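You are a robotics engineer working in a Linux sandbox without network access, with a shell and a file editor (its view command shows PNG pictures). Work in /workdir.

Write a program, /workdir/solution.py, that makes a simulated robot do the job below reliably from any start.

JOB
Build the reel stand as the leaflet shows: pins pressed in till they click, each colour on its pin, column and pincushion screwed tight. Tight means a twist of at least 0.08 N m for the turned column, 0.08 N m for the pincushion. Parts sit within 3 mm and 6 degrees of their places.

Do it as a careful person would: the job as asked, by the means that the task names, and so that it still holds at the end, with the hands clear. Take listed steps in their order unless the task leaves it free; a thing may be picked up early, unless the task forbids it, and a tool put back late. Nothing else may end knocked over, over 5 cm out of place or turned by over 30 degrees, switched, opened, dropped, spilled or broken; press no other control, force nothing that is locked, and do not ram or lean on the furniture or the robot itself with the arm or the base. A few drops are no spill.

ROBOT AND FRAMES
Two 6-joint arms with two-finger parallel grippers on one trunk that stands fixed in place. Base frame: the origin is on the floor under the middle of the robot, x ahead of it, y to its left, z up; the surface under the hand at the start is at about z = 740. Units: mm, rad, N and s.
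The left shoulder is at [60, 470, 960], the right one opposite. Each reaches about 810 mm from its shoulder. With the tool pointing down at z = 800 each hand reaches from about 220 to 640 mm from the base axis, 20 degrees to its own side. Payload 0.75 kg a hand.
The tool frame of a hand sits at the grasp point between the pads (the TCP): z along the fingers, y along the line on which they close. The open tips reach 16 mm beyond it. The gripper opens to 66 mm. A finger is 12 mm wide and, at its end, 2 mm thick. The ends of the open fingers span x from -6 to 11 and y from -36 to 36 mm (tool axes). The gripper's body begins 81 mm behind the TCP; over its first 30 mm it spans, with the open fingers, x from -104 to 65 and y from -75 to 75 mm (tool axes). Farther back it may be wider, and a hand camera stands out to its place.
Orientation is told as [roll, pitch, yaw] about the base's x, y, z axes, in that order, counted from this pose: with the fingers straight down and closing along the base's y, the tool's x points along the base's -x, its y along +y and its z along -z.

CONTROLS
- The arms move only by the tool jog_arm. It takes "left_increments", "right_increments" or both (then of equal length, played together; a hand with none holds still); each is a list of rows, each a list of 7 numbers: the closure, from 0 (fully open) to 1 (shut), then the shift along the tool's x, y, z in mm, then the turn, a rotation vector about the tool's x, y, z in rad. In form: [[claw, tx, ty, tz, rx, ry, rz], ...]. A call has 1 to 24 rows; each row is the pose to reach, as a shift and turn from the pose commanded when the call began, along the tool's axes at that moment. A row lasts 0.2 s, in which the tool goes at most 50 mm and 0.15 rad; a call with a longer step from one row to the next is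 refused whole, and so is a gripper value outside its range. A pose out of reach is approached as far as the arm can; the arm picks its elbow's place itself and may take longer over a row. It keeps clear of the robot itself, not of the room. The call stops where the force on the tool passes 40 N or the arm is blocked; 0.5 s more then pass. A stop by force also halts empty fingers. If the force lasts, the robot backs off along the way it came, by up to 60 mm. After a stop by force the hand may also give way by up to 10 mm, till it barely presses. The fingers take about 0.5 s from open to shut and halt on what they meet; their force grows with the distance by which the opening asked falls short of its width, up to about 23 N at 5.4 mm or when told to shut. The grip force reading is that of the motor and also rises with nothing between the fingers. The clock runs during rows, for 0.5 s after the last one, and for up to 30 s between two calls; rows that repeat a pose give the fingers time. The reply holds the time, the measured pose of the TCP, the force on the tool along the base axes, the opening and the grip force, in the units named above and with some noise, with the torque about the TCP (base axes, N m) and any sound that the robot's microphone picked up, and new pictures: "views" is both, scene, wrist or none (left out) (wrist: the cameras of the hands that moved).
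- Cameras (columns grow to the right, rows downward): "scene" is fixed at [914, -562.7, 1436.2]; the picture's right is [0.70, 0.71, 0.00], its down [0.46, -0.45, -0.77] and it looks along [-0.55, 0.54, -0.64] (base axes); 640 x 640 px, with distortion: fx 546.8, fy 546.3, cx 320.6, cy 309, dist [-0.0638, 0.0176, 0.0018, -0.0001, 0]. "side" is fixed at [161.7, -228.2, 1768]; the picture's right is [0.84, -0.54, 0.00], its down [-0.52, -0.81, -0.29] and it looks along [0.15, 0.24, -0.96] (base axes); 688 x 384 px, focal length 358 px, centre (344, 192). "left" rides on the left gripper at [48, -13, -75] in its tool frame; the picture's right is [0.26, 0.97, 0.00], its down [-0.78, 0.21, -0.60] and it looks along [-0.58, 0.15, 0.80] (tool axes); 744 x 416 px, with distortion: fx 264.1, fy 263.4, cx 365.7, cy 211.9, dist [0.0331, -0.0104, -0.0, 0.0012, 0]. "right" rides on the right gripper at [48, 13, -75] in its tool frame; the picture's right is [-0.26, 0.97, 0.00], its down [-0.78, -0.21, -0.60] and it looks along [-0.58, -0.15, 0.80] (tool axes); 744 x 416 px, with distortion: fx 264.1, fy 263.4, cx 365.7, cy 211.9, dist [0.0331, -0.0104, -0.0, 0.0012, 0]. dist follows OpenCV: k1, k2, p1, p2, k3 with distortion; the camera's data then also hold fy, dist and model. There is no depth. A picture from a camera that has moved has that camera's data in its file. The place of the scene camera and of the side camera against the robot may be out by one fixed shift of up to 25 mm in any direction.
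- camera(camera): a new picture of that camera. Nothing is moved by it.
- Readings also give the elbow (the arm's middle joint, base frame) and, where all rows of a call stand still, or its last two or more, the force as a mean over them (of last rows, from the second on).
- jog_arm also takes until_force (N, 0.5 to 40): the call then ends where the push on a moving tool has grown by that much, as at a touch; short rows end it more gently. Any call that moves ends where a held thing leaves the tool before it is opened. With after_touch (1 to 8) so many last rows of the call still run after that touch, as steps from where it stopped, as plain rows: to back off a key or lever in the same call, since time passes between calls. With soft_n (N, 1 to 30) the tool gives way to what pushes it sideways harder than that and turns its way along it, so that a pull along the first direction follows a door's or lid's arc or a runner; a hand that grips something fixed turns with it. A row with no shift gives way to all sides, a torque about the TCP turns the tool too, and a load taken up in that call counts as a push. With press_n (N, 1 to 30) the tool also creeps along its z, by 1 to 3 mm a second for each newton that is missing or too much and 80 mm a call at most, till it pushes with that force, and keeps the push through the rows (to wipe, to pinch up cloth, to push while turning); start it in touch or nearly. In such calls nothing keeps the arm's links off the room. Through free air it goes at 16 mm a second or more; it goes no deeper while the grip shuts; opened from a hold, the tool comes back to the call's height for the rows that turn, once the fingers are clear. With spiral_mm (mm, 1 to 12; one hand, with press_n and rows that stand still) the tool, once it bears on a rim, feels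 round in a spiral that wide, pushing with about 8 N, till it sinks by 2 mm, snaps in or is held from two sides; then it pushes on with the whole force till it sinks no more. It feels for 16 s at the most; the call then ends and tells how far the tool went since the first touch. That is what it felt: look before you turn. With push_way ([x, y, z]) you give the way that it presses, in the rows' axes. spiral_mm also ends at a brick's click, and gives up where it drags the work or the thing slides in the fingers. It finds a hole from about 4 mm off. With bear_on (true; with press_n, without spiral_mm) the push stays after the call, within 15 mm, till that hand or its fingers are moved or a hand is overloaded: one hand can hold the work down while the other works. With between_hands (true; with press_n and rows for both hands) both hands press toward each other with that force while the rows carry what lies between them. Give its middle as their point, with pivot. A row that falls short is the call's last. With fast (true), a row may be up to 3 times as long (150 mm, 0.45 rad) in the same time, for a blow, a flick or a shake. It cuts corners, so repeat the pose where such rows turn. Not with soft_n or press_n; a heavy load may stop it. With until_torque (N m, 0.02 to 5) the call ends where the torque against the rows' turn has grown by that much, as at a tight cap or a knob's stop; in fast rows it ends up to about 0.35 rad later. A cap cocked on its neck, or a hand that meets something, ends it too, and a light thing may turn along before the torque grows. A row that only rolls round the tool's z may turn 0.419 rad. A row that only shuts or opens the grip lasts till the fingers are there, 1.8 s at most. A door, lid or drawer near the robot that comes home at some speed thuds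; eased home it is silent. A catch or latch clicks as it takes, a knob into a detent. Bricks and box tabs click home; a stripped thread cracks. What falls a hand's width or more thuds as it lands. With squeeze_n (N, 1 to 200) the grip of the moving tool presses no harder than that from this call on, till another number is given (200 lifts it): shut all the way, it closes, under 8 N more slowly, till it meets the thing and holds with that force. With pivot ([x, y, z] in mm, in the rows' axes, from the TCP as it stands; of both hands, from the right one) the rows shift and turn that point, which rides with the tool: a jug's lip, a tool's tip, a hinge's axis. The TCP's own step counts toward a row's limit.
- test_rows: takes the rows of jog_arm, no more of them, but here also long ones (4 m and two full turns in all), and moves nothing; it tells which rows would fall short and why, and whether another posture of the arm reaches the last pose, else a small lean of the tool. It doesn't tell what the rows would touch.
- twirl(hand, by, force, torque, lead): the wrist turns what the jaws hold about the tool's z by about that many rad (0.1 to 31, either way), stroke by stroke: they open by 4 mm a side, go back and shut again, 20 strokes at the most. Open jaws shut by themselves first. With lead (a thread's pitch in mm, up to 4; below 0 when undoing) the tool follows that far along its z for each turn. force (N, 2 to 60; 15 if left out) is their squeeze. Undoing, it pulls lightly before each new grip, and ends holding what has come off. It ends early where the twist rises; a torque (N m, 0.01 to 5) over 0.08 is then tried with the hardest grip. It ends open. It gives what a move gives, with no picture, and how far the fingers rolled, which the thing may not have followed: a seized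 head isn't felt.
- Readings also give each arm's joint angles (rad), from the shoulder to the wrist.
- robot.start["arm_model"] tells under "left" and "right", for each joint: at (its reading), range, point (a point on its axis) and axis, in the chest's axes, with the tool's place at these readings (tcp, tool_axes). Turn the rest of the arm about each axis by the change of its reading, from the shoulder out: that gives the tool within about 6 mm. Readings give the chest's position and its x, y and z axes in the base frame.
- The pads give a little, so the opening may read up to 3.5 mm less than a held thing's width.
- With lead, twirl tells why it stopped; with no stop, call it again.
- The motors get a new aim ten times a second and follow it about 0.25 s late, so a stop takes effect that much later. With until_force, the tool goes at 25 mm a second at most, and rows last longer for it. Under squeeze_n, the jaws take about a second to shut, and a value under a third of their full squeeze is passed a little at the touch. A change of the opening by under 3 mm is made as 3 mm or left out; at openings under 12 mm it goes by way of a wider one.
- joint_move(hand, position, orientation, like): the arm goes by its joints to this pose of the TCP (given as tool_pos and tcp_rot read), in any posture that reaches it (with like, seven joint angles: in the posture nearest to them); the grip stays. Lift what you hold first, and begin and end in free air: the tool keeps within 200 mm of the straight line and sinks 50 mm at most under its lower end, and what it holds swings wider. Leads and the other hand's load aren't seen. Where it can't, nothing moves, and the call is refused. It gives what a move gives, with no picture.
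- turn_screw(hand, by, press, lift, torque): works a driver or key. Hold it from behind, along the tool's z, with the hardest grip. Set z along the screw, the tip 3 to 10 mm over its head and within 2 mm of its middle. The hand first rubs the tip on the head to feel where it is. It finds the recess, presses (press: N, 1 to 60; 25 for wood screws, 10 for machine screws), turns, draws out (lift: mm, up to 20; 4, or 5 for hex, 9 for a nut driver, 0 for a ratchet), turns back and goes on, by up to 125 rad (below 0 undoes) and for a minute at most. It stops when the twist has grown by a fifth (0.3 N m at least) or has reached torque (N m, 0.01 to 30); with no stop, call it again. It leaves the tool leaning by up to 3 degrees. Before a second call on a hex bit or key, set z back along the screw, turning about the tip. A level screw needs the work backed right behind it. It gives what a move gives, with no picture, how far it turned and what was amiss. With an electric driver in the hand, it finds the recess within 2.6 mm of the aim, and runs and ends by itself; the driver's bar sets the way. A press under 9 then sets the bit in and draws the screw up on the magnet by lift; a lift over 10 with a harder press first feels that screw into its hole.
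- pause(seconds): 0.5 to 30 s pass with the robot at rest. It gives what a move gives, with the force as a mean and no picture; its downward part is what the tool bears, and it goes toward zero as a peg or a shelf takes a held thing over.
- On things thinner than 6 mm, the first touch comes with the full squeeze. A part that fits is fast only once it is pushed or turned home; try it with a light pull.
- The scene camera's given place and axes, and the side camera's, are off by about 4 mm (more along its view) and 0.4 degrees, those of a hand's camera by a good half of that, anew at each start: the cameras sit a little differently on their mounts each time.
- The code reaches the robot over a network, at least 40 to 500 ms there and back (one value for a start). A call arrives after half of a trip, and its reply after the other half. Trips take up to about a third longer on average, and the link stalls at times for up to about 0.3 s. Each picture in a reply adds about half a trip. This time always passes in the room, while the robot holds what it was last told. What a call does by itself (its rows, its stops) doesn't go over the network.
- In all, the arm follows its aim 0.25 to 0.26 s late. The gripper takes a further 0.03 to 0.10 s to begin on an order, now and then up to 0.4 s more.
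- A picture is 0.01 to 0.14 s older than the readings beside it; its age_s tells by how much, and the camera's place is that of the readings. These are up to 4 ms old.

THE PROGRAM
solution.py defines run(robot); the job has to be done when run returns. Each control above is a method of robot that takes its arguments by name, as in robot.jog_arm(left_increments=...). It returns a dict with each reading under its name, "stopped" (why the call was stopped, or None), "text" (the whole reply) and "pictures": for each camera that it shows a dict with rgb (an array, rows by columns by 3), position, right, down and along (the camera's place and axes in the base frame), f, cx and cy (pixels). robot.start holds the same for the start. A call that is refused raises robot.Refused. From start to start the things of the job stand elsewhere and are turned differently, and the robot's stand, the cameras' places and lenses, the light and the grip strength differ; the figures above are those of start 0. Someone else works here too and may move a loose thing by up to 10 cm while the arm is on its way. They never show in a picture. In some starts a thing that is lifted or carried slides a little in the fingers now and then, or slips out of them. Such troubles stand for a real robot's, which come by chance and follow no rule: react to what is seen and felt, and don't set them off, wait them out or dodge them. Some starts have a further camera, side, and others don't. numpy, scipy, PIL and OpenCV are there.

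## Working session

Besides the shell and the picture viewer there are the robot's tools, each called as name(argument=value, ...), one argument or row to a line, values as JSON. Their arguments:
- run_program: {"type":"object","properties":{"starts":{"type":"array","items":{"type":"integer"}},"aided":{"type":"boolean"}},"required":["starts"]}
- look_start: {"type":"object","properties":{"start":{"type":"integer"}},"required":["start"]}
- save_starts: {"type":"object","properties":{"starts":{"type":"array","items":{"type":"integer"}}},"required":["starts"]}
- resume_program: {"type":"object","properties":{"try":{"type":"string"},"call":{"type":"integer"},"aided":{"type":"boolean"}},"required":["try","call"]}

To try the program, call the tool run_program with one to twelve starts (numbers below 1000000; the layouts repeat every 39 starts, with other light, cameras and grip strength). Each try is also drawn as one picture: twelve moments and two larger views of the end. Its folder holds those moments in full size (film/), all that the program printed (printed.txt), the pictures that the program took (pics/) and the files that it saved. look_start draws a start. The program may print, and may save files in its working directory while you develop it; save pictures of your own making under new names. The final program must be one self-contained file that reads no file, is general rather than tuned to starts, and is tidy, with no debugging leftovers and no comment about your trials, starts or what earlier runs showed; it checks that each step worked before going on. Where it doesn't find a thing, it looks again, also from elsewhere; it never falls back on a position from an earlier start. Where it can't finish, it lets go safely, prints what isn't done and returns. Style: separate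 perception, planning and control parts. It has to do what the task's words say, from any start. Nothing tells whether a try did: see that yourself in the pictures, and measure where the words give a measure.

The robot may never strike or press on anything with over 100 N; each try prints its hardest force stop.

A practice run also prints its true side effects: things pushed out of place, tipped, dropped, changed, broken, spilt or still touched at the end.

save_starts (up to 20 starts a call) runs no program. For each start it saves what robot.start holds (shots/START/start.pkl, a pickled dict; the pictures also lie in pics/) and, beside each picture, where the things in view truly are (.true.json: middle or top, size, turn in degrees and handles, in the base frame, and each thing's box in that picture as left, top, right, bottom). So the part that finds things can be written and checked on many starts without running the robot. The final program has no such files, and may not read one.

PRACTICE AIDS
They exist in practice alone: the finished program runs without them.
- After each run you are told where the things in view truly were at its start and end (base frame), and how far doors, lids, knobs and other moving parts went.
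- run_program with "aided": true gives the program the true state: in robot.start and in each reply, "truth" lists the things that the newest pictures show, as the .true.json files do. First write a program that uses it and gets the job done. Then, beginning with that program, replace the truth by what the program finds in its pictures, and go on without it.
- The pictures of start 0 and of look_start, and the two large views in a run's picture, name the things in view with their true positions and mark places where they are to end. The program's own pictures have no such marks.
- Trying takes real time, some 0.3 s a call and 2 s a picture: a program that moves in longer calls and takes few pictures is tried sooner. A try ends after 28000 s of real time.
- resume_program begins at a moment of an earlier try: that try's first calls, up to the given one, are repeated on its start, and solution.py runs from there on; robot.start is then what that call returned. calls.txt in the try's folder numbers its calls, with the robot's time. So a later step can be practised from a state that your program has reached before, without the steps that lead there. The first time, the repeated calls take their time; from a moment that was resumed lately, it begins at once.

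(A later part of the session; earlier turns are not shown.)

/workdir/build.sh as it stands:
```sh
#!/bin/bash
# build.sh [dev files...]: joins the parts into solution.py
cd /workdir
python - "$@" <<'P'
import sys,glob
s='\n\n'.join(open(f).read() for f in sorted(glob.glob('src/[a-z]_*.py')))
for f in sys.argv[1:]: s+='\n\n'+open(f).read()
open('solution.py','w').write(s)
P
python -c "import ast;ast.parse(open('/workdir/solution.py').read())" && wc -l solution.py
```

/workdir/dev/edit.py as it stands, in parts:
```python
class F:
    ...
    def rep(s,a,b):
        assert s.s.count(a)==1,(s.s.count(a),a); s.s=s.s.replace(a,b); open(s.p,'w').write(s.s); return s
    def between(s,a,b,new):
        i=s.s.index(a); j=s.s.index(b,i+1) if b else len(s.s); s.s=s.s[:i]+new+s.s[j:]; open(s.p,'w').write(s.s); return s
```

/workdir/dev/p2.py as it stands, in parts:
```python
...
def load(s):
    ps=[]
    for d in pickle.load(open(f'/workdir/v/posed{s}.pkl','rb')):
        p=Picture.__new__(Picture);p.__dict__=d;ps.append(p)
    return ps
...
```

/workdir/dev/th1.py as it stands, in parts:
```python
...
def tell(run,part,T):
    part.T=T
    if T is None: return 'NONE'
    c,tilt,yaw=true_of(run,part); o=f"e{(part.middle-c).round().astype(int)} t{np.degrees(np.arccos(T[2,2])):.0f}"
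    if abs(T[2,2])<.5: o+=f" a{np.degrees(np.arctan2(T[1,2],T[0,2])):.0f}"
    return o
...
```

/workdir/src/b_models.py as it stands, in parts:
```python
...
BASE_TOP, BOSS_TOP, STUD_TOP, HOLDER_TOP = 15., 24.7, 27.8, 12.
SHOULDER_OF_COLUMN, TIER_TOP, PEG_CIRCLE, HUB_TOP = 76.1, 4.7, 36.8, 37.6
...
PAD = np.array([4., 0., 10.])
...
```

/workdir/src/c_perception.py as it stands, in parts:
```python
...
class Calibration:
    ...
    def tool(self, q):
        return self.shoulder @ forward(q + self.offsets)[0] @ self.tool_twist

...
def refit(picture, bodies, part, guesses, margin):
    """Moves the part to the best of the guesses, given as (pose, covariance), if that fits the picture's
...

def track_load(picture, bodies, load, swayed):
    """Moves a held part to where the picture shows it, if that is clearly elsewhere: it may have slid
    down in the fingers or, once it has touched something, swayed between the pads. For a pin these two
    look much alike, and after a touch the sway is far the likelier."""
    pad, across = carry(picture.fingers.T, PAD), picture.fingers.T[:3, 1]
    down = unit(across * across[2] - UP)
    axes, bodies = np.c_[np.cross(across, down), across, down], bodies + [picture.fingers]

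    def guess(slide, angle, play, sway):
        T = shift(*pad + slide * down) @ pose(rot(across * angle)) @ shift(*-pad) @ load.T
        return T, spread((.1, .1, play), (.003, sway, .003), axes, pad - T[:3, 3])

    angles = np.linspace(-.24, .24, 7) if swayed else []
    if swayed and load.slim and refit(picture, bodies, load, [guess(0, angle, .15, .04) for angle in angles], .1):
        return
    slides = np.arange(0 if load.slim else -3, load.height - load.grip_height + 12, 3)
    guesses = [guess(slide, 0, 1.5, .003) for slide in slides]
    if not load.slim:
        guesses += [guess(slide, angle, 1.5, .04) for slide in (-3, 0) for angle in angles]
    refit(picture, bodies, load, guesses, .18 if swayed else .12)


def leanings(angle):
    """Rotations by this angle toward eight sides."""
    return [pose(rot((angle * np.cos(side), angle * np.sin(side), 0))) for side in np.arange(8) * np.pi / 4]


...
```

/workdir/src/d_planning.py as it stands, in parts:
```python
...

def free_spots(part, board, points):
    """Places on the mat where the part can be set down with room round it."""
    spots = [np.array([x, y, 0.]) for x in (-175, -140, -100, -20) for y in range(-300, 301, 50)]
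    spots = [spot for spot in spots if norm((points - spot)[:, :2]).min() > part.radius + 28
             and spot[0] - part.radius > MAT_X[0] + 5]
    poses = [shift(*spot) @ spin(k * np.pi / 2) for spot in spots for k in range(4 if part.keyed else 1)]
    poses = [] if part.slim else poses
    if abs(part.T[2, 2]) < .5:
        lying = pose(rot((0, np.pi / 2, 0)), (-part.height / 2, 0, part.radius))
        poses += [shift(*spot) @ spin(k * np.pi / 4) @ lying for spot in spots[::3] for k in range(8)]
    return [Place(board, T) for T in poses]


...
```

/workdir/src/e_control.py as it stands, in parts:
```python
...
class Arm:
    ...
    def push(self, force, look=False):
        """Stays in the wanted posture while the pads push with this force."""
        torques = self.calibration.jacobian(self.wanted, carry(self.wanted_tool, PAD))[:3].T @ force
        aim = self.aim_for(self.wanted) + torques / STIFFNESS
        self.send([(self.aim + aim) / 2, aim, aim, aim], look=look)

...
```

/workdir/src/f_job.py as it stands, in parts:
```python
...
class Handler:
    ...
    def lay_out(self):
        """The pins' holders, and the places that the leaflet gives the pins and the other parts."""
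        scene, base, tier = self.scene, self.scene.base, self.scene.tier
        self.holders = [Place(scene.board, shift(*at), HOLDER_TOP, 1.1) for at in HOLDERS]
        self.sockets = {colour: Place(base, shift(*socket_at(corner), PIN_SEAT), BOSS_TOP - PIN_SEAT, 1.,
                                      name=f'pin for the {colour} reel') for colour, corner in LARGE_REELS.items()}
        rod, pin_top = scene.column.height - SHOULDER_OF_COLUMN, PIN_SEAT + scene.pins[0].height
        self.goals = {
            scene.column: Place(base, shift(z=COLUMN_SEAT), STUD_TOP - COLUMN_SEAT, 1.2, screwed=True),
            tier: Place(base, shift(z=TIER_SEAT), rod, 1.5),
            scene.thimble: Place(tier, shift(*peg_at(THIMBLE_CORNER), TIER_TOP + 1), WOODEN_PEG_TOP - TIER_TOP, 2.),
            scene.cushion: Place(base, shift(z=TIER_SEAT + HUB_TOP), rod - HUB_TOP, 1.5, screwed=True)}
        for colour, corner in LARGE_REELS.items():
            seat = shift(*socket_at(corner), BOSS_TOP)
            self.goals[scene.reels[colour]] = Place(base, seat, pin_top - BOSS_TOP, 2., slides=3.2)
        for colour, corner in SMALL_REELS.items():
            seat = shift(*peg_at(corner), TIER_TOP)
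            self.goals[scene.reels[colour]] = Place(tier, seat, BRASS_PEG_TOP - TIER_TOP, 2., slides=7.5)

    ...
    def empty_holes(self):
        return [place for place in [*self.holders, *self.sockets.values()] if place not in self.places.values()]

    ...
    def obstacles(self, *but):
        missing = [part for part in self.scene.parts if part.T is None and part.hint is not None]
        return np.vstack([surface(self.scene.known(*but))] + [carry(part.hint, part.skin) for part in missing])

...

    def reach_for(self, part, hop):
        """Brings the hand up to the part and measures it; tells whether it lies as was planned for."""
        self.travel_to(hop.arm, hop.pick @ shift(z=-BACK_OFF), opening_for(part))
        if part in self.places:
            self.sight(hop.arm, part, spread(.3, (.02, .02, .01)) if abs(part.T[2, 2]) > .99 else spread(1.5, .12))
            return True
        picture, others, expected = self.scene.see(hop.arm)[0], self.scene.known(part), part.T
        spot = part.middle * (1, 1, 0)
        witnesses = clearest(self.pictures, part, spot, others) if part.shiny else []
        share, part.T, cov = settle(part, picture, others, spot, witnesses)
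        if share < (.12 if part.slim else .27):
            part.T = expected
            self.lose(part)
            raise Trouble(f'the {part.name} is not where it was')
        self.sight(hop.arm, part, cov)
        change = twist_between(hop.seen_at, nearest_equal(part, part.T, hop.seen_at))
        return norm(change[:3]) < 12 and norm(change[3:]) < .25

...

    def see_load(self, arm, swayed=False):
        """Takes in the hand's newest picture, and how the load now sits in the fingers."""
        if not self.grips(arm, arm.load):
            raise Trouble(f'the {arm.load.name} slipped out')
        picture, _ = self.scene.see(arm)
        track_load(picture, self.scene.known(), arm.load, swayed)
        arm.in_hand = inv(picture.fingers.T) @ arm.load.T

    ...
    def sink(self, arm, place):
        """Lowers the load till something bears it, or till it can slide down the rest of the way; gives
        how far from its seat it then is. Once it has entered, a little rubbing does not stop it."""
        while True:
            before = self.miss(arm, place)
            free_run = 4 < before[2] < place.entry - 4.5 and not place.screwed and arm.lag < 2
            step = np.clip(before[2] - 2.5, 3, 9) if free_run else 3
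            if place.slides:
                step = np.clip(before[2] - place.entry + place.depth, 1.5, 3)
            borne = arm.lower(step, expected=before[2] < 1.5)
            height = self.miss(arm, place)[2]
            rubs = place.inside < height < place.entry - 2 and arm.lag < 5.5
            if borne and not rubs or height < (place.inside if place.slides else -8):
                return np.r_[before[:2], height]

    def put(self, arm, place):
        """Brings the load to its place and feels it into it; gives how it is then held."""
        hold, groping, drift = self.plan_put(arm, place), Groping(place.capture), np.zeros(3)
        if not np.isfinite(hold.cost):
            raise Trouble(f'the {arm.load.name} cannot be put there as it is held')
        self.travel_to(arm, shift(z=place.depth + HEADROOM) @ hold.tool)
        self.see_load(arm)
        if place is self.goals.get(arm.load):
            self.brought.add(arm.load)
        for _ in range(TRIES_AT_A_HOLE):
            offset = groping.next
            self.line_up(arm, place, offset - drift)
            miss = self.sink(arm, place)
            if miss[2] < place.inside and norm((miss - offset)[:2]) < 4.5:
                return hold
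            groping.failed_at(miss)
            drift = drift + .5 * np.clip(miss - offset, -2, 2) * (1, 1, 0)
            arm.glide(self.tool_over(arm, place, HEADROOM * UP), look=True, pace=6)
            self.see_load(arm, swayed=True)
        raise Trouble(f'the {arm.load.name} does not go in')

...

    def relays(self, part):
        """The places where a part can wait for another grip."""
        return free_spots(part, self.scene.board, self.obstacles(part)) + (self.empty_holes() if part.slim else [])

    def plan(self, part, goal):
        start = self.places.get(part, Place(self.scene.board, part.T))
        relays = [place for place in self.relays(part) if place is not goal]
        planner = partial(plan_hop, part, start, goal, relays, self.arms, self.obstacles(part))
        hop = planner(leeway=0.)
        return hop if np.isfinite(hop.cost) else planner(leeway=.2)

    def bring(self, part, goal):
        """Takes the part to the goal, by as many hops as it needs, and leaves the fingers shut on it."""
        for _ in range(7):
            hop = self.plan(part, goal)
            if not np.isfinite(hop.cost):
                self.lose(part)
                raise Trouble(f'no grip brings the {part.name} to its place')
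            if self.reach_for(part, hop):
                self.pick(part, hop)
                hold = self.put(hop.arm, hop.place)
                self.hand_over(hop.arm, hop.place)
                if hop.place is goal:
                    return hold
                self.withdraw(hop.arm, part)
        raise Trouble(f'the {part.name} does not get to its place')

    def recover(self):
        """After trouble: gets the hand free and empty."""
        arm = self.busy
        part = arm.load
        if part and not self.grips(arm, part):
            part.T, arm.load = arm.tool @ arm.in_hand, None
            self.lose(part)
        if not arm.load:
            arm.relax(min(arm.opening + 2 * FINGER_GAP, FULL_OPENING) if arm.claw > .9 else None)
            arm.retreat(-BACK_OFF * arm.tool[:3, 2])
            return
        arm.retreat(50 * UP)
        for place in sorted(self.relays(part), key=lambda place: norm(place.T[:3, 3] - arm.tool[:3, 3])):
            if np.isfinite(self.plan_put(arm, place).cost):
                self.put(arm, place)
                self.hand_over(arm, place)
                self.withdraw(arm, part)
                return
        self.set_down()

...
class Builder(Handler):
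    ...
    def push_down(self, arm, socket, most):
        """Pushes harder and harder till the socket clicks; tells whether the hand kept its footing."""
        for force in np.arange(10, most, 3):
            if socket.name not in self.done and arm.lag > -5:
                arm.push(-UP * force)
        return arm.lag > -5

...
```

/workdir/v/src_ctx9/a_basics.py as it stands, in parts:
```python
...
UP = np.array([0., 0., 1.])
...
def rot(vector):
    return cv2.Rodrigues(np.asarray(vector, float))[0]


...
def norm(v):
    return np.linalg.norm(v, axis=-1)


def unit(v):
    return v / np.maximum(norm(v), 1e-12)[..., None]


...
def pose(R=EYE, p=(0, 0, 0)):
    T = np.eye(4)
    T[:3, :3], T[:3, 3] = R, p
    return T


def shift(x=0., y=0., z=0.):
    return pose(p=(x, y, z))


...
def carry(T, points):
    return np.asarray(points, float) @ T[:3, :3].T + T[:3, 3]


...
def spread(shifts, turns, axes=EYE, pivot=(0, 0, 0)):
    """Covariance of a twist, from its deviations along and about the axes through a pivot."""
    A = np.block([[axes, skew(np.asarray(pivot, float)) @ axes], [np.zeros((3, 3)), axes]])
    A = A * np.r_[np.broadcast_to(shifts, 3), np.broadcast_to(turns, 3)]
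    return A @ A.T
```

```bash
cd /workdir; cp -r src dev/src_before_035; cat > /tmp/e1.py <<'EOF'
exec(open('dev/edit.py').read())
c=F('c_perception.py')
c.between('def track_load(', 'def leanings(', '''def track_load(picture, bodies, load, touched):
    """Moves a held part to where the picture shows it, if that is clearly elsewhere: it may have slid
    down in the fingers. A pin that has touched something has more likely swayed between the pads, which
    looks much alike. What a shiny part mirrors is easily taken for its edges, so it takes more to tell."""
    pad, across = carry(picture.fingers.T, PAD), picture.fingers.T[:3, 1]
    down = unit(across * across[2] - UP)
    axes, bodies = np.c_[np.cross(across, down), across, down], bodies + [picture.fingers]

    def guess(slide, angle, play, sway):
        T = shift(*pad + slide * down) @ pose(rot(across * angle)) @ shift(*-pad) @ load.T
        return T, spread((.1, .1, play), (.003, sway, .003), axes, pad - T[:3, 3])

    sways = [guess(0, angle, .15, .04) for angle in np.linspace(-.24, .24, 7)]
    if not (touched and load.slim and refit(picture, bodies, load, sways, .1)):
        slides = np.arange(0 if load.slim else -3, load.height - load.grip_height + 12, 3)
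        margin = .22 if load.shiny else .18 if touched else .12
        refit(picture, bodies, load, [guess(slide, 0, 1.5, .003) for slide in slides], margin)


''')
d=F('d_planning.py')
d.rep('''def free_spots(part, board, points):
    """Places on the mat where the part can be set down with room round it."""''','''def free_spots(part, board, points, also_lying):
    """Places on the mat where the part can be set down with room round it."""''')
d.rep("    if abs(part.T[2, 2]) < .5:\n        lying","    if also_lying:\n        lying")
f=F('f_job.py')
f.rep('''    def relays(self, part):
        """The places where a part can wait for another grip."""
        return free_spots(part, self.scene.board, self.obstacles(part)) + (self.empty_holes() if part.slim else [])
''','''    def relays(self, part, also_lying):
        """The places where a part can wait for another grip."""
        holes = self.empty_holes() if part.slim else []
        return free_spots(part, self.scene.board, self.obstacles(part), also_lying) + holes
''')
f.rep("relays = [place for place in self.relays(part) if place is not goal]","relays = [place for place in self.relays(part, abs(part.T[2, 2]) < .5) if place is not goal]")
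f.rep('''        for place in sorted(self.relays(part), key=lambda place: norm(place.T[:3, 3] - arm.tool[:3, 3])):
''','''        relays = sorted(self.relays(part, part.can_lie), key=lambda place: norm(place.T[:3, 3] - arm.tool[:3, 3]))
        for place in sorted(relays, key=lambda place: place.T[2, 2] < .5):
''')
f.rep('''    def reach_for(self, part, hop):
        """Brings the hand up to the part and measures it; tells whether it lies as was planned for."""''','''    def reach_for(self, part, hop, tolerance):
        """Brings the hand up to the part and measures it; tells whether it lies as was planned for, with
        its turn within the tolerance."""''')
f.rep("norm(change[:3]) < 12 and norm(change[3:]) < .25","norm(change[:3]) < 12 and norm(change[3:]) < tolerance")
f.rep('''        for _ in range(7):
            hop = self.plan(part, goal)''','''        for count in range(7):
            hop = self.plan(part, goal)''')
f.rep("if self.reach_for(part, hop):","if self.reach_for(part, hop, .25 + .05 * count):")
f.rep("def see_load(self, arm, swayed=False):","def see_load(self, arm, touched=False):")
f.rep("arm.load, swayed)","arm.load, touched)")
f.rep("self.see_load(arm, swayed=True)","self.see_load(arm, touched=True)")
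f.rep('''        how far from its seat it then is. Once it has entered, a little rubbing does not stop it."""''','''        how far from its seat it then is. A little rubbing stops only a pin, and only before it has entered."""''')
f.rep("rubs = place.inside < height < place.entry - 2 and arm.lag < 5.5","rubs = arm.lag < 5.5 and height > place.inside and (height < place.entry - 2 or not arm.load.slim)")
f.rep("pin_top - BOSS_TOP, 2., slides=3.2)","pin_top - BOSS_TOP, 1.5, slides=3.2)")
f.rep("BRASS_PEG_TOP - TIER_TOP, 2., slides=7.5)","BRASS_PEG_TOP - TIER_TOP, 1.3, slides=7.5)")
f.rep('''            if socket.name not in self.done and arm.lag > -5:
                arm.push(-UP * force)
        return arm.lag > -5''','''            if socket.name not in self.done and arm.lag > -3.5:
                arm.push(-UP * force)
        return arm.lag > -3.5''')
EOF
python /tmp/e1.py; grep -n "swayed\|track_load\|relays\|reach_for\|free_spots" dev/*.py | head -30; sed -n 150,335p src/b_models.py
```

```text
dev/hook.py:103:    if sys._getframe(1).f_code.co_name == 'reach_for': say('settle', part.name, f'{r[0]:.2f}')
dev/q1.py:29:    def do(p,goal,entry,relays=None):
dev/q1.py:33:            try: h=plan_hop(p,entry,goal,relays if relays is not None else free_spots(p,pts),arms,pts)
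dev/sw1.py:4:    out=[];swayed=False
dev/sw1.py:6:        if l.startswith('>> sink pin'): swayed=True
dev/sw1.py:10:            out.append((int(m[1]),swayed,h and int(h[3]))); swayed=False
dev/sw1.py:15:    for n,swayed,tilt in cases(run):
dev/sw1.py:22:        TRACK(p,sc.known(),load,swayed); in_hand=inv(p.fingers.T)@load.T
dev/sw1.py:25:        res[-1].append((n,swayed,np.degrees(np.arccos(load.T[2,2])),tilt,(load.middle-t['centre']+O)[2]))
dev/sw1.py:31:def TRACK(picture,bodies,load,swayed):
dev/sw1.py:39:    if swayed and refit(picture,bodies,load,[guess(0,a,.15,.04) for a in np.linspace(-.24,.24,9)],MARGIN): return
dev/tk1.py:18:            before=part.T; q,best=track_load(pic,sc.known()+[pic.fingers],part,pic.fingers.T,sw)
        super().__init__(name, solids)
        self.radius, self.height = solids[0].profile.max(0)
        self.grip_height, self.grip_width, self.two_way, self.keyed = grip_height, grip_width, two_way, keyed
        self.slim, self.can_lie = self.radius < 5, self.height > 2 * self.radius
        self.shiny, self.hint = (solids[0].colours < 0).any(), None

    @property
    def middle(self):
        return carry(self.T, UP * self.height / 2)

    def flipped(self, T):
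        return T @ pose(np.diag([-1., 1., -1.]), UP * self.height)


TABLE_TOP = 740.                        # in the robot's base frame
MAT_X, MAT_Y, MAT_THICKNESS = (-204.5, 114.7), (-379.8, 379.8), 6.
BASE_TOP, BOSS_TOP, STUD_TOP, HOLDER_TOP = 15., 24.7, 27.8, 12.
SHOULDER_OF_COLUMN, TIER_TOP, PEG_CIRCLE, HUB_TOP = 76.1, 4.7, 36.8, 37.6
BRASS_PEG_TOP, WOODEN_PEG_TOP = 25.3, 17.1
PIN_SEAT, COLUMN_SEAT, TIER_SEAT = 16.1, 16.2, 92.3      # heights of their undersides once they are home
THREAD_PITCH, THREAD_LENGTH = 1., 4.
HOLDERS = [(50, 150 + 55 * k) for k in range(4)]
EASEL_HALF_WIDTH = 212

# The leaflet's plan, as signs of x and y from the middle of the stand.
LARGE_REELS = dict(red=(-1, 1), yellow=(-1, -1), green=(1, 1), blue=(1, -1))
SMALL_REELS = dict(pink=(-1, 1), purple=(-1, -1), orange=(1, -1))
THIMBLE_CORNER = (1, 1)


def socket_at(corner):
    return np.array(corner) * 45.


def peg_at(corner):
    return np.array(corner) * PEG_CIRCLE / np.sqrt(2)


def floor_at(points, border=0.):
    """Height of the stand's base, the mat or the table under the points."""
    x, y = points[..., 0], points[..., 1]
    on_mat = (x > MAT_X[0] - border) & (x < MAT_X[1] + border) & (np.abs(y) < MAT_Y[1] + border)
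    on_base = np.maximum(np.abs(x), np.abs(y)) < 70 + border
    return np.where(on_base, BASE_TOP, np.where(on_mat, 0., -MAT_THICKNESS))


def make_board():
    solids = [box(MAT_X, MAT_Y, (-MAT_THICKNESS, 0), 'mat'),
              box((-250, 520), (-900, 900), (-40, -MAT_THICKNESS), 'table', vague=True)]
    for a, b in LARGE_REELS.values():
        solids += [box((a * 71.1, a * 77.7), (b * 56.8, b * 77.7), (0, 5.8), 'beech'),
                   box((a * 56.8, a * 71.1), (b * 71.1, b * 77.7), (0, 5.8), 'beech')]
    holder = [(9.9, 0, 'beech'), (9.9, HOLDER_TOP, 'beech'), (3.4, HOLDER_TOP, 'dark'), (3.4, .1, 'dark'), (0, .1)]
    return Body('board', solids + [Lathe(holder, at) for at in HOLDERS], pose())


def make_base():
    slab = [(a * r, b * r, z) for a, b in LARGE_REELS.values()
            for r, z in ((69.9, 0), (69.9, BASE_TOP - 1), (69.1, BASE_TOP))]
    stud = [(2.7, BASE_TOP, 'brass'), (2.7, STUD_TOP - .8, 'brass'), (1.9, STUD_TOP, 'brass'), (0, STUD_TOP)]
    boss = [(12.4, BASE_TOP, 'walnut'), (12.4, BOSS_TOP - .4, 'walnut'), (12, BOSS_TOP, 'walnut'),
            (3.33, BOSS_TOP, 'dark'), (3.33, 16, 'dark'), (0, 16)]
    plate = box((-64, -52), (-22.3, 22.3), (BASE_TOP - 1, BASE_TOP + .05), 'brass')
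    bosses = [Lathe(boss, socket_at(corner)) for corner in LARGE_REELS.values()]
    return Body('base', [Hull(slab, 'oak'), plate, Lathe(stud)] + bosses, pose())


def make_easel():
    section = (0, -MAT_THICKNESS), (152, 258), (190, -MAT_THICKNESS)
    corners = [(x, y, z) for y in (-EASEL_HALF_WIDTH, EASEL_HALF_WIDTH) for x, z in section]
    return Body('easel', [Hull(corners, 'paper', vague=True)])


def make_pin(name):
    profile = [(0, 0), (2.3, 0), (3, .7), (3, 53.9), (1.5, 57), (0, 57)]
    return Part(name, [Lathe([(*point, 'polished') for point in profile])], 25, 6)


def make_reel(colour):
    r, h, thread, label_out, label_in, bore, grip = ((16.8, 41.9, 15.7, 14.9, 4.9, 3.4, 31) if colour in LARGE_REELS
                                                     else (11.3, 27.9, 10.2, 9.5, 4.4, 3, 19))
    profile = [(bore, 0, 'beech'), (label_in, 0, colour), (label_out, 0, 'beech'), (r, 0, 'beech'),
               (r, 3.3, 'beech'), (thread, 3.3, colour), (thread, h - 3.3, 'beech'), (r, h - 3.3, 'beech'),
               (r, h, 'beech'), (label_out, h, colour), (label_in, h, 'beech'), (bore, h, 'dark'), (bore, 0)]
    return Part(colour + ' reel', [Lathe(profile)], grip, 2 * r, two_way=True)


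def make_column():
    wood = [(0, 0), (13.9, 0), (13.9, 3), (10.8, 9.5), (10.7, 14.4), (8.5, 19.7), (12.25, 30.2), (12.25, 58), (8.9, 66),
            (12.8, 71.2), (12.8, SHOULDER_OF_COLUMN)]
    rod = [(2.85, SHOULDER_OF_COLUMN, 'brass'), (2.85, 122, 'brass'), (1.85, 123, 'brass'), (0, 123)]
    return Part('column', [Lathe([(*point, 'walnut') for point in wood] + rod)], 52, 24.5)


def make_tier():
    disc = [(0, 0, 'oak'), (51.9, 0, 'oak'), (51.9, TIER_TOP, 'oak'), (10.9, TIER_TOP, 'oak'),
            (10.9, HUB_TOP, 'oak'), (3.45, HUB_TOP, 'dark'), (3.45, 1, 'dark'), (0, 1)]
    brass = [(2.3, TIER_TOP, 'brass'), (2.3, BRASS_PEG_TOP - 1, 'brass'), (1.3, BRASS_PEG_TOP, 'brass'),
             (0, BRASS_PEG_TOP)]
    wooden = [(5.8, TIER_TOP, 'beech'), (5.8, WOODEN_PEG_TOP - .7, 'beech'), (5.1, WOODEN_PEG_TOP, 'beech'),
              (0, WOODEN_PEG_TOP)]
    pegs = [Lathe(brass, peg_at(corner)) for corner in SMALL_REELS.values()] + [Lathe(wooden, peg_at(THIMBLE_CORNER))]
    return Part('upper tier', [Lathe(disc)] + pegs, 26, 22.2, keyed=True)


def make_thimble():
    profile = [(0, 3, 'shade'), (7.3, 3, 'shade'), (7.3, 0, 'mirror'), (9, 0, 'mirror'), (9, 2.1, 'mirror'),
               (8.2, 2.4, 'mirror'), (6.4, 20.2, 'mirror'), (3.6, 21.5, 'mirror'), (0, 22)]
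    return Part('thimble', [Lathe(profile)], 14, 15)


def make_cushion():
    profile = [(0, 0, 'walnut'), (10.5, 0, 'walnut'), (10.5, 12, 'walnut'), (23.7, 12, 'walnut'),
               (23.7, 22.4, 'walnut'), (20.9, 22.4, 'velvet'), (22.1, 27, 'velvet'), (20.3, 30.9, 'velvet'),
               (18, 34.9, 'velvet'), (12.5, 37.4, 'velvet'), (0, 40)]
    return Part('pincushion', [Lathe(profile)], 19.5, 47.4)


# The hand, in the tool frame. A finger's y counts from half the opening.
FULL_OPENING = 66.
PAD = np.array([4., 0., 10.])
DOWN = np.diag([-1., 1., -1.])
FINGER_TIP = [(-1.3, 0, 15.8), (10.5, 0, 16.2), (-1.3, 2.3, 15.5), (8.7, 2.4, 15.5),
              (-24.3, 6.4, -48.4), (-24.3, 27, -46), (21, 27, -46), (22, 6.4, -48)]
FINGER_KNUCKLE = [(16.3 + 11 * np.cos(a), y, -49.5 + 11 * np.sin(a))
                  for a in np.arange(12) * np.pi / 6 for y in (7, 27)]
FINGER_ROOT = list(itertools.product((-26, 18.3), (7, 28), (-81, -47.5)))
FINGER_LINES = np.array([[(9.48, 4.22, 11.29), (15.26, 16.59, -17.33)],
                         [(-2.66, .37, 11.95), (-23.19, 6.04, -45.2)],
                         [(7.33, .1, 16.22), (.95, -.04, 15.95)]])
FINGER = Hull(FINGER_TIP), Hull(FINGER_ROOT + list(itertools.product((28,), (7, 28), (-58, -40))))
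PALM = (box((-104, 65), (-75, 75), (-111, -81)), box((30, 65), (-35, 35), (-81, -68)),
        Hull(list(itertools.product((-110, 70), (-75, 75), (-111,))) +
             list(itertools.product((-40, 40), (-45, 45), (-235,)))))
PALM_OUTLINE = np.vstack([np.linspace(*line, 4) for hull in PALM for line in hull.lines])
OPEN_HAND = np.vstack([PALM_OUTLINE] + [(np.linspace(*line, 8) + (0, FULL_OPENING / 2, 0)) * (1, side, 1)
                                        for hull in FINGER for line in hull.lines for side in (1, -1)])


def make_fingers(opening, tool):
    return Body('fingers', [Hull(np.add(corners, (0, opening / 2, 0)) * (1, side, 1), 'finger', vague=True)
                            for corners in (FINGER_TIP, FINGER_KNUCKLE, FINGER_ROOT) for side in (1, -1)], tool)


def camera_mount(side):
    """The hand camera's nominal pose in the tool frame; side is 1 on the right and -1 on the left."""
    axes = [[-.2561 * side, -.7758, -.5767], [.9667, -.2055 * side, -.1528 * side], [0, -.5966, .8026]]
    return pose(Rotation.from_matrix(axes).as_matrix(), (47.72, 12.63 * side, -75.15))


# The arm, from its shoulder: waist, shoulder, elbow, forearm roll, wrist pitch and wrist roll.
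UPPER_ARM, FOREARM, HAND_LENGTH = np.array([59.55, 0, 300]), 300., 199.7
ELBOW_STRAIGHT = np.arctan2(UPPER_ARM[0], UPPER_ARM[2])
FLANGE_TO_TOOL = np.array([[0, 0, 1.], [0, 1, 0], [-1, 0, 0]])
PLATFORM_EDGE = (127., -127.)           # x and z of the front edge of what the arms stand on


def forward(q):
    """The tool's pose from the shoulder, and the joints' axes and points on them."""
    waist = rot((0, 0, q[0]))
    elbow = waist @ rot((0, q[1], 0)) @ UPPER_ARM
    forearm = waist @ rot((0, q[1] + q[2] - np.pi / 2, 0))
    wrist = elbow + FOREARM * forearm[:, 0]
    hand = forearm @ rot((q[3], 0, 0)) @ rot((0, q[4], 0))
    axes = np.array([UP, waist[:, 1], waist[:, 1], forearm[:, 0], hand[:, 1], hand[:, 0]])
    points = np.array([np.zeros(3), np.zeros(3), elbow, wrist, wrist, wrist])
    return pose(hand @ rot((q[5], 0, 0)) @ FLANGE_TO_TOOL, wrist + HAND_LENGTH * hand[:, 0]), axes, points


def inverse(T):
    """The joints that put the tool at T (one pose or a stack); not numbers where it is out of reach."""
    wrist = T[..., :3, 3] - HAND_LENGTH * T[..., :3, 2]
    upper = norm(UPPER_ARM)
    with np.errstate(invalid='ignore'):
        bend = np.arccos((norm(wrist) ** 2 - upper ** 2 - FOREARM ** 2) / (2 * upper * FOREARM))
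    waist = np.arctan2(wrist[..., 1], wrist[..., 0])
    lean = (np.arctan2(norm(wrist[..., :2]), wrist[..., 2]) -
            np.arctan2(FOREARM * np.sin(bend), upper + FOREARM * np.cos(bend)))
    c, s, cw, sw = np.sin(lean + bend), -np.cos(lean + bend), np.cos(waist), np.sin(waist)
    forearm = np.stack([np.stack([cw * c, sw * c, -s], -1), np.stack([-sw, cw, 0 * cw], -1),
                        np.stack([cw * s, sw * s, c], -1)], -2)
    M = forearm @ T[..., :3, :3] @ FLANGE_TO_TOOL.T
    return np.stack([waist, lean - ELBOW_STRAIGHT, bend + ELBOW_STRAIGHT, np.arctan2(M[..., 1, 0], -M[..., 2, 0]),
                     np.arccos(np.clip(M[..., 0, 0], -1, 1)), np.arctan2(M[..., 0, 1], M[..., 0, 2])], -1)
```

```bash
cd /workdir; cat dev/hook.py | head -150; cat dev/pinlog.py dev/y3.py | head -150
```

```text
# ---- development hook
import pickle, os, sys, time, traceback, copy, builtins
np.set_printoptions(precision=2, suppress=True, linewidth=200)
_LOG = open('dev.log', 'w')
def say(*a):
    builtins.print(*a, file=_LOG, flush=True)
def print(*a):
    say('PRINT', *a); builtins.print(*a)
    if sys.exc_info()[0]: say(traceback.format_exc())
class Proxy:
    def __init__(s, robot, n=0):
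        s.r, s.start, s.Refused, s.n, s.things, s.origin = robot, robot.start, robot.Refused, n, [], None
        s.out = open('calls.pkl', 'wb'); s.note(robot.start); s.first = list(s.things)
    def note(s, r):
        if 'time' in r: s.last = r
        if r.get('truth'):
            t = r['truth']; s.things = t['things'] if isinstance(t, dict) else t
            s.watch()
            for t in s.things:
                if 'board' in t['name']: s.origin = np.array([t['centre'][0] + 45, t['centre'][1], 746])
    def watch(s):
        pass
    def __getattr__(s, name):
        def call(**k):
            if s.last['time'] > globals().get('TIME_CAP', 3000) or os.path.exists('/workdir/STOP'): raise KeyboardInterrupt('cap')
            r = getattr(s.r, name)(**k); s.n += 1; s.note(r)
            pickle.dump((s.n, name, k, {a: b for a, b in r.items() if a != 'pictures'}), s.out); s.out.flush()
            if r.get('stopped') or r.get('heard'): say(f'#{s.n} {name} !!!', r.get('stopped'), r.get('heard'))
            return r
        return call
    def __reduce__(s): return (type(None), ())
PROXY = None
def START(): return int(os.getcwd().split('start')[-1].split('_')[0])
def true_name(part): return 'reel pin' if part.name.startswith('pin ') else ('large reel' if part.radius > 15 else 'small reel') if 'reel' in part.name else part.name
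def true_of(part, things=None):
    ts = [t for t in things or PROXY.things if true_name(part) in t['name']]
    if not ts or PROXY.origin is None: return None
    t = min(ts, key=lambda t: norm(t['centre'] - PROXY.origin - (part.middle if part.T is not None else 0)))
    return t['centre'] - PROXY.origin, t['tilt'], t['yaw']
def versus(part):
    t = true_of(part)
    if t is None or part.T is None: return ''
    return f'err{(part.middle - t[0]).round(1)} tilt {np.degrees(np.arccos(np.clip(part.T[2, 2], -1, 1))):.0f}/{t[1]} yaw {np.degrees(np.arctan2(part.T[1, 0], part.T[0, 0])):.0f}/{t[2]:.0f}'
def overlay(picture, bodies):
    im = cv2.resize(np.clip(picture.rgb * 1.25, 0, 255).astype(np.uint8)[..., ::-1], None, fx=2, fy=2, interpolation=cv2.INTER_CUBIC)
    for u, v in Edges(picture, bodies).uv: cv2.circle(im, (int((2 * u + .5) * 16), int((2 * v + .5) * 16)), 14, (0, 255, 0), -1, cv2.LINE_AA, 4)
    return im
def snap(scene): return {b.name: (b.T, b.cov) for b in [scene.base, scene.easel] + scene.parts}
_see = Scene.see
def see(self, arm, free=None):
    os.makedirs('see', exist_ok=True); t0 = time.process_time(); tag = f'see/{PROXY.n:04d}'
    while os.path.exists(tag + '.pkl'): tag += 'b'
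    pickle.dump(dict(poses=snap(self), cal=arm.calibration.__dict__, q=arm.q, opening=arm.opening, name=arm.name, load=arm.load and arm.load.name, claw=arm.claw,
                     in_hand=arm.in_hand, free={p.name: c for p, c in (free or {}).items()}, fitted={p.name: h.name for p, h in self.holders.items()},
                     shot={a: b for a, b in arm.reply['pictures'][arm.name].items() if a != 'rgb'}), open(tag + '.pkl', 'wb'))
    tool, before = arm.tool, {p: p.T for p in free or {}}
    picture, r = _see(self, arm, free)
    o = f'#{PROXY.n} see {arm.name[0]} q{r.quality:.2f} n{sum(r.counts.values()):.0f} tool{twist_between(tool, arm.tool)[:3].round(1)} base{self.base.T[:2, 3].round(1)}'
    for p in free or {}:
        d = twist_between(before[p], p.T)
        o += f' | {p.name} q{r.qualities[p]:.2f} n{r.counts[p]:.0f} d{d[:3].round(1)} {np.degrees(d[3:]).round(1)} z{p.T[2, 3]:.1f} {versus(p)}'
    if arm.load: o += f' | held {versus(arm.load)}'
    if self.tier in self.holders: o += f' | tier{np.degrees(self.tier_turn):.1f} {versus(self.tier)[-7:]}'
    say(o)
    return picture, r
Scene.see = see
_refit = refit
def refit(picture, bodies, part, guesses, margin):
    before = part.T; r = _refit(picture, bodies, part, guesses, margin)
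    if r:
        d = twist_between(before, part.T); say(f'REFIT {sys._getframe(1).f_code.co_name} {part.name} d{d[:3].round(1)} {np.degrees(d[3:]).round(1)} {versus(part)}')
    return r
def others(): return ' '.join(f"{t['name'][-6:]}:{t['yaw']:.0f}" for t in PROXY.things if t['name'][-4:] in ('tier', 'foot', 'lumn', 'hion'))
_follow = Arm.follow
_MOVES = open('moves.pkl', 'wb')
def follow(self, path, look=False, **k):
    q0, trim = self.q, self.trim.copy()
    _follow(self, path, look, **k)
    who = sys._getframe(1)
    while who.f_code.co_name in ('glide', 'lower'): who = who.f_back
    who = who.f_code.co_name
    pickle.dump(dict(n=PROXY.n, name=self.name, q0=q0, path=np.array(path), aim=self.aim, q=self.q, trim=trim, kind=who, load=self.load and self.load.name), _MOVES); _MOVES.flush()
    more = f' twist{self.twist:.2f} {others()}' if who in ('stroke',) else ''
    say(f'#{PROXY.n} t{self.reply["time"]:.0f} {who} {self.name[0]} err{(self.tool - self.calibration.tool(path[-1]))[:3, 3].round(1)} F{np.round(self.reply[self.name + "_contact_force"]).astype(int)} open{self.opening}' + more)
Arm.follow = follow
def traced(cls, name, tell):
    old = getattr(cls, name)
    def new(self, *a, **k):
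        t0 = time.process_time(); r = old(self, *a, **k); say(f'>> {name}', tell(self, r, *a), f'{time.process_time() - t0:.1f}s'); return r
    setattr(cls, name, new)
traced(Handler, 'sink', lambda b, r, arm, place: f'{arm.load.name} miss{r} entry {place.entry:.1f}')
traced(Handler, 'line_up', lambda b, r, arm, place, off: f'miss{b.miss(arm, place)} offset{off[:2]}')
traced(Handler, 'plan', lambda b, r, part, goal: f'{part.name} cost {r.cost:.1f} ' + (f'{r.arm.name} pitch {np.degrees(np.arcsin(-r.pick[2, 0])):.0f} to {r.place.T[:3, 3]}' if r.arm else ''))
traced(Handler, 'plan_put', lambda b, r, arm, place: f'cost {r.cost:.1f} pitch {np.degrees(np.arcsin(-r.tool[2, 0])):.0f} arc {np.degrees(r.arc):.0f}')
traced(Handler, 'find', lambda b, r, part: f'{part.name} {part.T is not None and part.middle} {versus(part)}')
_search, _settle = search, settle
def search(part, *a, **k):
    r = _search(part, *a, **k); say('search', part.name, f'{r[0]:.2f}'); return r
def settle(part, *a, **k):
    r = _settle(part, *a, **k)
    if sys._getframe(1).f_code.co_name == 'reach_for': say('settle', part.name, f'{r[0]:.2f}')
    return r
_support = support
def support(picture, part, others):
    r = _support(picture, part, others)
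    if sys._getframe(1).f_code.co_name in ('sight', '<listcomp>', 'inspect'): say('support', part.name, r and round(r, 2))
    return r
_survey = Handler.survey
def survey(b):
    _survey(b)
    if not os.path.exists('survey.pkl'):
        pickle.dump([{**p.__dict__, 'smooth': None, 'fingers': None, 'rgb': np.clip(p.rgb + .5, 0, 255).astype(np.uint8)} for p in b.pictures], open('survey.pkl', 'wb'))
Handler.survey = survey
def checkpoint(b, tag):
    os.makedirs('state', exist_ok=True); objs, ids = [], {}
    def enc(o):
        if isinstance(o, (Body, Lathe, Hull, Place, Arm, Calibration, Scene, Handler)):
            if id(o) not in ids:
                ids[id(o)] = len(objs); objs.append(None)
                objs[ids[id(o)]] = type(o).__name__, {k: enc(v) for k, v in o.__dict__.items() if k not in ('robot', 'reply', 'pictures', 'listener')}
            return ('@obj', ids[id(o)])
        if isinstance(o, dict): return ('@dict', [(enc(k), enc(v)) for k, v in o.items()])
        if isinstance(o, list): return [enc(v) for v in o]
        if isinstance(o, set): return ('@set', [enc(v) for v in o])
        if type(o) is tuple: return ('@tuple', [enc(v) for v in o])
        return o
    enc(b); pickle.dump((PROXY.n, objs), open(f'state/{tag}.pkl', 'wb')); say(f'CHECKPOINT {tag} call {PROXY.n}')
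def restore(path, robot=None):
    n, objs = pickle.load(open(path, 'rb')); made = [globals()[c].__new__(globals()[c]) for c, _ in objs]
    def dec(o):
        if type(o) is tuple: return made[o[1]] if o[0] == '@obj' else {dec(k): dec(v) for k, v in o[1]} if o[0] == '@dict' else {dec(v) for v in o[1]} if o[0] == '@set' else tuple(dec(v) for v in o[1])
        return [dec(v) for v in o] if isinstance(o, list) else o
    for m, (_, d) in zip(made, objs): m.__dict__.update({k: dec(v) for k, v in d.items()})
    b = made[0]; b.robot, b.pictures = PROXY, []
    if PROXY:
        PROXY.n = n
        for a in b.arms: a.robot, a.reply, a.listener = PROXY, PROXY.start, b.hear
    return b
_attempt = Builder.attempt
def attempt(b, name, *a):
    try: checkpoint(b, f'{PROXY.n:04d}')
    except Exception: say(traceback.format_exc())
    say(f'========== {name} t{PROXY.last["time"]:.0f} cpu{time.process_time():.0f}'); return _attempt(b, name, *a)
Builder.attempt = attempt
_run = globals().get('run')
def run(robot):
    global PROXY
    PROXY = Proxy(robot)
def pin_truth(where):
    ts = [t for t in PROXY.things if 'reel pin' in t['name']]
    if not ts or PROXY.origin is None: return ''
    t = min(ts, key=lambda t: norm((t['centre'] - PROXY.origin - where)[:2]))
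    c = t['centre'] - PROXY.origin
    return f"PIN {c} rel{(c - np.r_[np.sign(c[:2]) * 45, 44.6]).round(1)} tilt {t['tilt']}"
_see2 = Scene.see
def see2(self, arm, free=None):
    r = _see2(self, arm, free)
    if not arm.load and norm(arm.tool[:2, 3]) < 120: say('   ', pin_truth(arm.tool[:3, 3] + 50 * arm.tool[:3, 2] * (arm.claw < 1)))
    return r
Scene.see = see2
_push = Arm.push
def push(self, force, look=False):
    _push(self, force, look)
    say(f'#{PROXY.n} push {force[2]:.0f} tips{carry(self.tool, FINGERTIPS).round(1)} F{np.round(self.reply[self.name + "_contact_force"]).astype(int)}')
Arm.push = push
traced(Arm, 'lower', lambda a, r, step: f'{r} tips{carry(a.tool, FINGERTIPS).round(1)} lag {a.lag:.1f}')
traced(Arm, 'relax', lambda a, r, *o: f'pad{carry(a.tool, PAD).round(1)} open {a.opening}')
_plan_press = plan_press
def plan_press(top, *a):
    h = _plan_press(top, *a); say(f'PRESS {h.arm.name} top{top.round(1)} z{h.tool[:3, 2]} y{h.tool[:3, 1]} cost {h.cost:.1f}'); return h

_push_down = Builder.push_down
def push_down(b, arm, socket, most):
    top = carry(socket.T, UP * 57); gap = lambda: (arm.tool[:3, :3].T @ (carry(arm.tool, FINGERTIPS) - top)).round(1)
    g, o = gap(), arm.opening; n = PROXY.n; r = _push_down(b, arm, socket, most)
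    say(f'RESULT {sys._getframe(1).f_code.co_name[5:]} {socket.name[12:15]} {arm.name[0]} lean {np.degrees(np.arccos(-arm.tool[2, 2])):.0f} gap{g} grip {arm.squeeze:.0f} -> gap{gap()} open {arm.opening} n {PROXY.n - n} held {r} click {socket.name in b.done}'); return r
Builder.push_down = push_down
```

```bash
cd /workdir; ./build.sh; python dev/names.py; ls runs | awk -F_start '{n=$2; sub(/_.*/,"",n); printf "%s:%s(%d) ", $1, n, n%39}' | fold -w 200 | tail -12; (timeout 500 python dev/mock.py 3 2>&1 | tail -5)
```

```text
2343 solution.py
unused ['run']
unused methods/attrs []
unknown attrs ['BASE_PLAY', 'CELL', 'LASTING', 'LOCAL', 'TIER_PLAY', 'arc', 'arm', 'seen_at']
long lines []
003:3(3) 004:0(0) 005:0(0) 006:1(1) 006:13(13) 006:4(4) 006:8(8) 007:12(12) 007:22(22) 007:29(29) 007:3(3) 007:38(38) 007:5(5) 008:1(1) 008:4(4) 009:1(1) 009:4(4) 010:0(0) 010:12(12) 011:12(12) 012:12
(12) 013:12(12) 013:129(12) 013:51(12) 013:90(12) 014:12(12) 014:51(12) 014:90(12) 015:0(0) 015:4(4) 015:51(12) 015:64(25) 016:21(21) 016:39(0) 016:4(4) 016:47(8) 016:59(20) 016:64(25) 016:8(8) 017:2(
2) 017:23(23) 017:42(3) 017:47(8) 017:51(12) 017:56(17) 017:59(20) 017:65(26) 019:103(25) 019:120(3) 019:134(17) 019:137(20) 019:143(26) 019:168(12) 019:46(7) 019:77(38) 019:80(2) 019:82(4) 019:86(8) 
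019:99(21) 020:0(0) 020:1(1) 020:2(2) 020:3(3) 020:4(4) 020:5(5) 021:197(2) 021:198(3) 021:199(4) 021:200(5) 021:202(7) 021:203(8) 021:207(12) 021:212(17) 021:215(20) 021:216(21) 021:221(26) 021:233(3
8) 022:247(13) 022:250(16) 022:252(18) 022:256(22) 022:257(23) 022:258(24) 022:259(25) 022:261(27) 022:262(28) 022:264(30) 022:266(32) 022:268(34) 023:273(0) 023:274(1) 023:279(6) 023:282(9) 023:283(1
0) 023:284(11) 023:287(14) 023:288(15) 023:292(19) 023:302(29) 023:304(31) 023:306(33) 025:273(0) 025:284(11) 025:302(29) 025:304(31) 026:273(0) 026:284(11) 026:302(29) 026:304(31) 027:284(11) 028:284
(11) 029:198(3) 029:250(16) 030:250(16) 030:259(25) 030:304(31) 031:284(11) 032:221(26) 032:259(25) 032:302(29) 032:304(31) 033:284(11) 034:198(3) 034:259(25) 034:304(31) 034:306(33) 034:310(37) 034:3
11(38) 034:313(1) 034:314(2) 034:317(5) 034:318(6) 034:320(8) 034:321(9) UNDONE [] events left []
{'pin 1': [-45.0, -45.0, 16.0], 'pin 2': [-45.0, 45.0, 16.0], 'pin 3': [45.0, -45.0, 16.0], 'pin 4': [45.0, 45.0, 16.0], 'upper tier': [0.0, 0.0, 92.0], 'pincushion': [0.0, 0.0, 130.0], 'column': [0.0, 0.0, 16.0], 'red reel': [-45.0, 45.0, 25.0], 'yellow reel': [-45.0, -45.0, 25.0], 'green reel': [45.0, 45.0, 25.0], 'blue reel': [45.0, -45.0, 25.0], 'pink reel': [-26.0, 26.0, 97.0], 'purple reel': [-26.0, -26.0, 97.0], 'orange reel': [26.0, -26.0, 97.0], 'thimble': [26.0, 26.0, 97.0]}
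```

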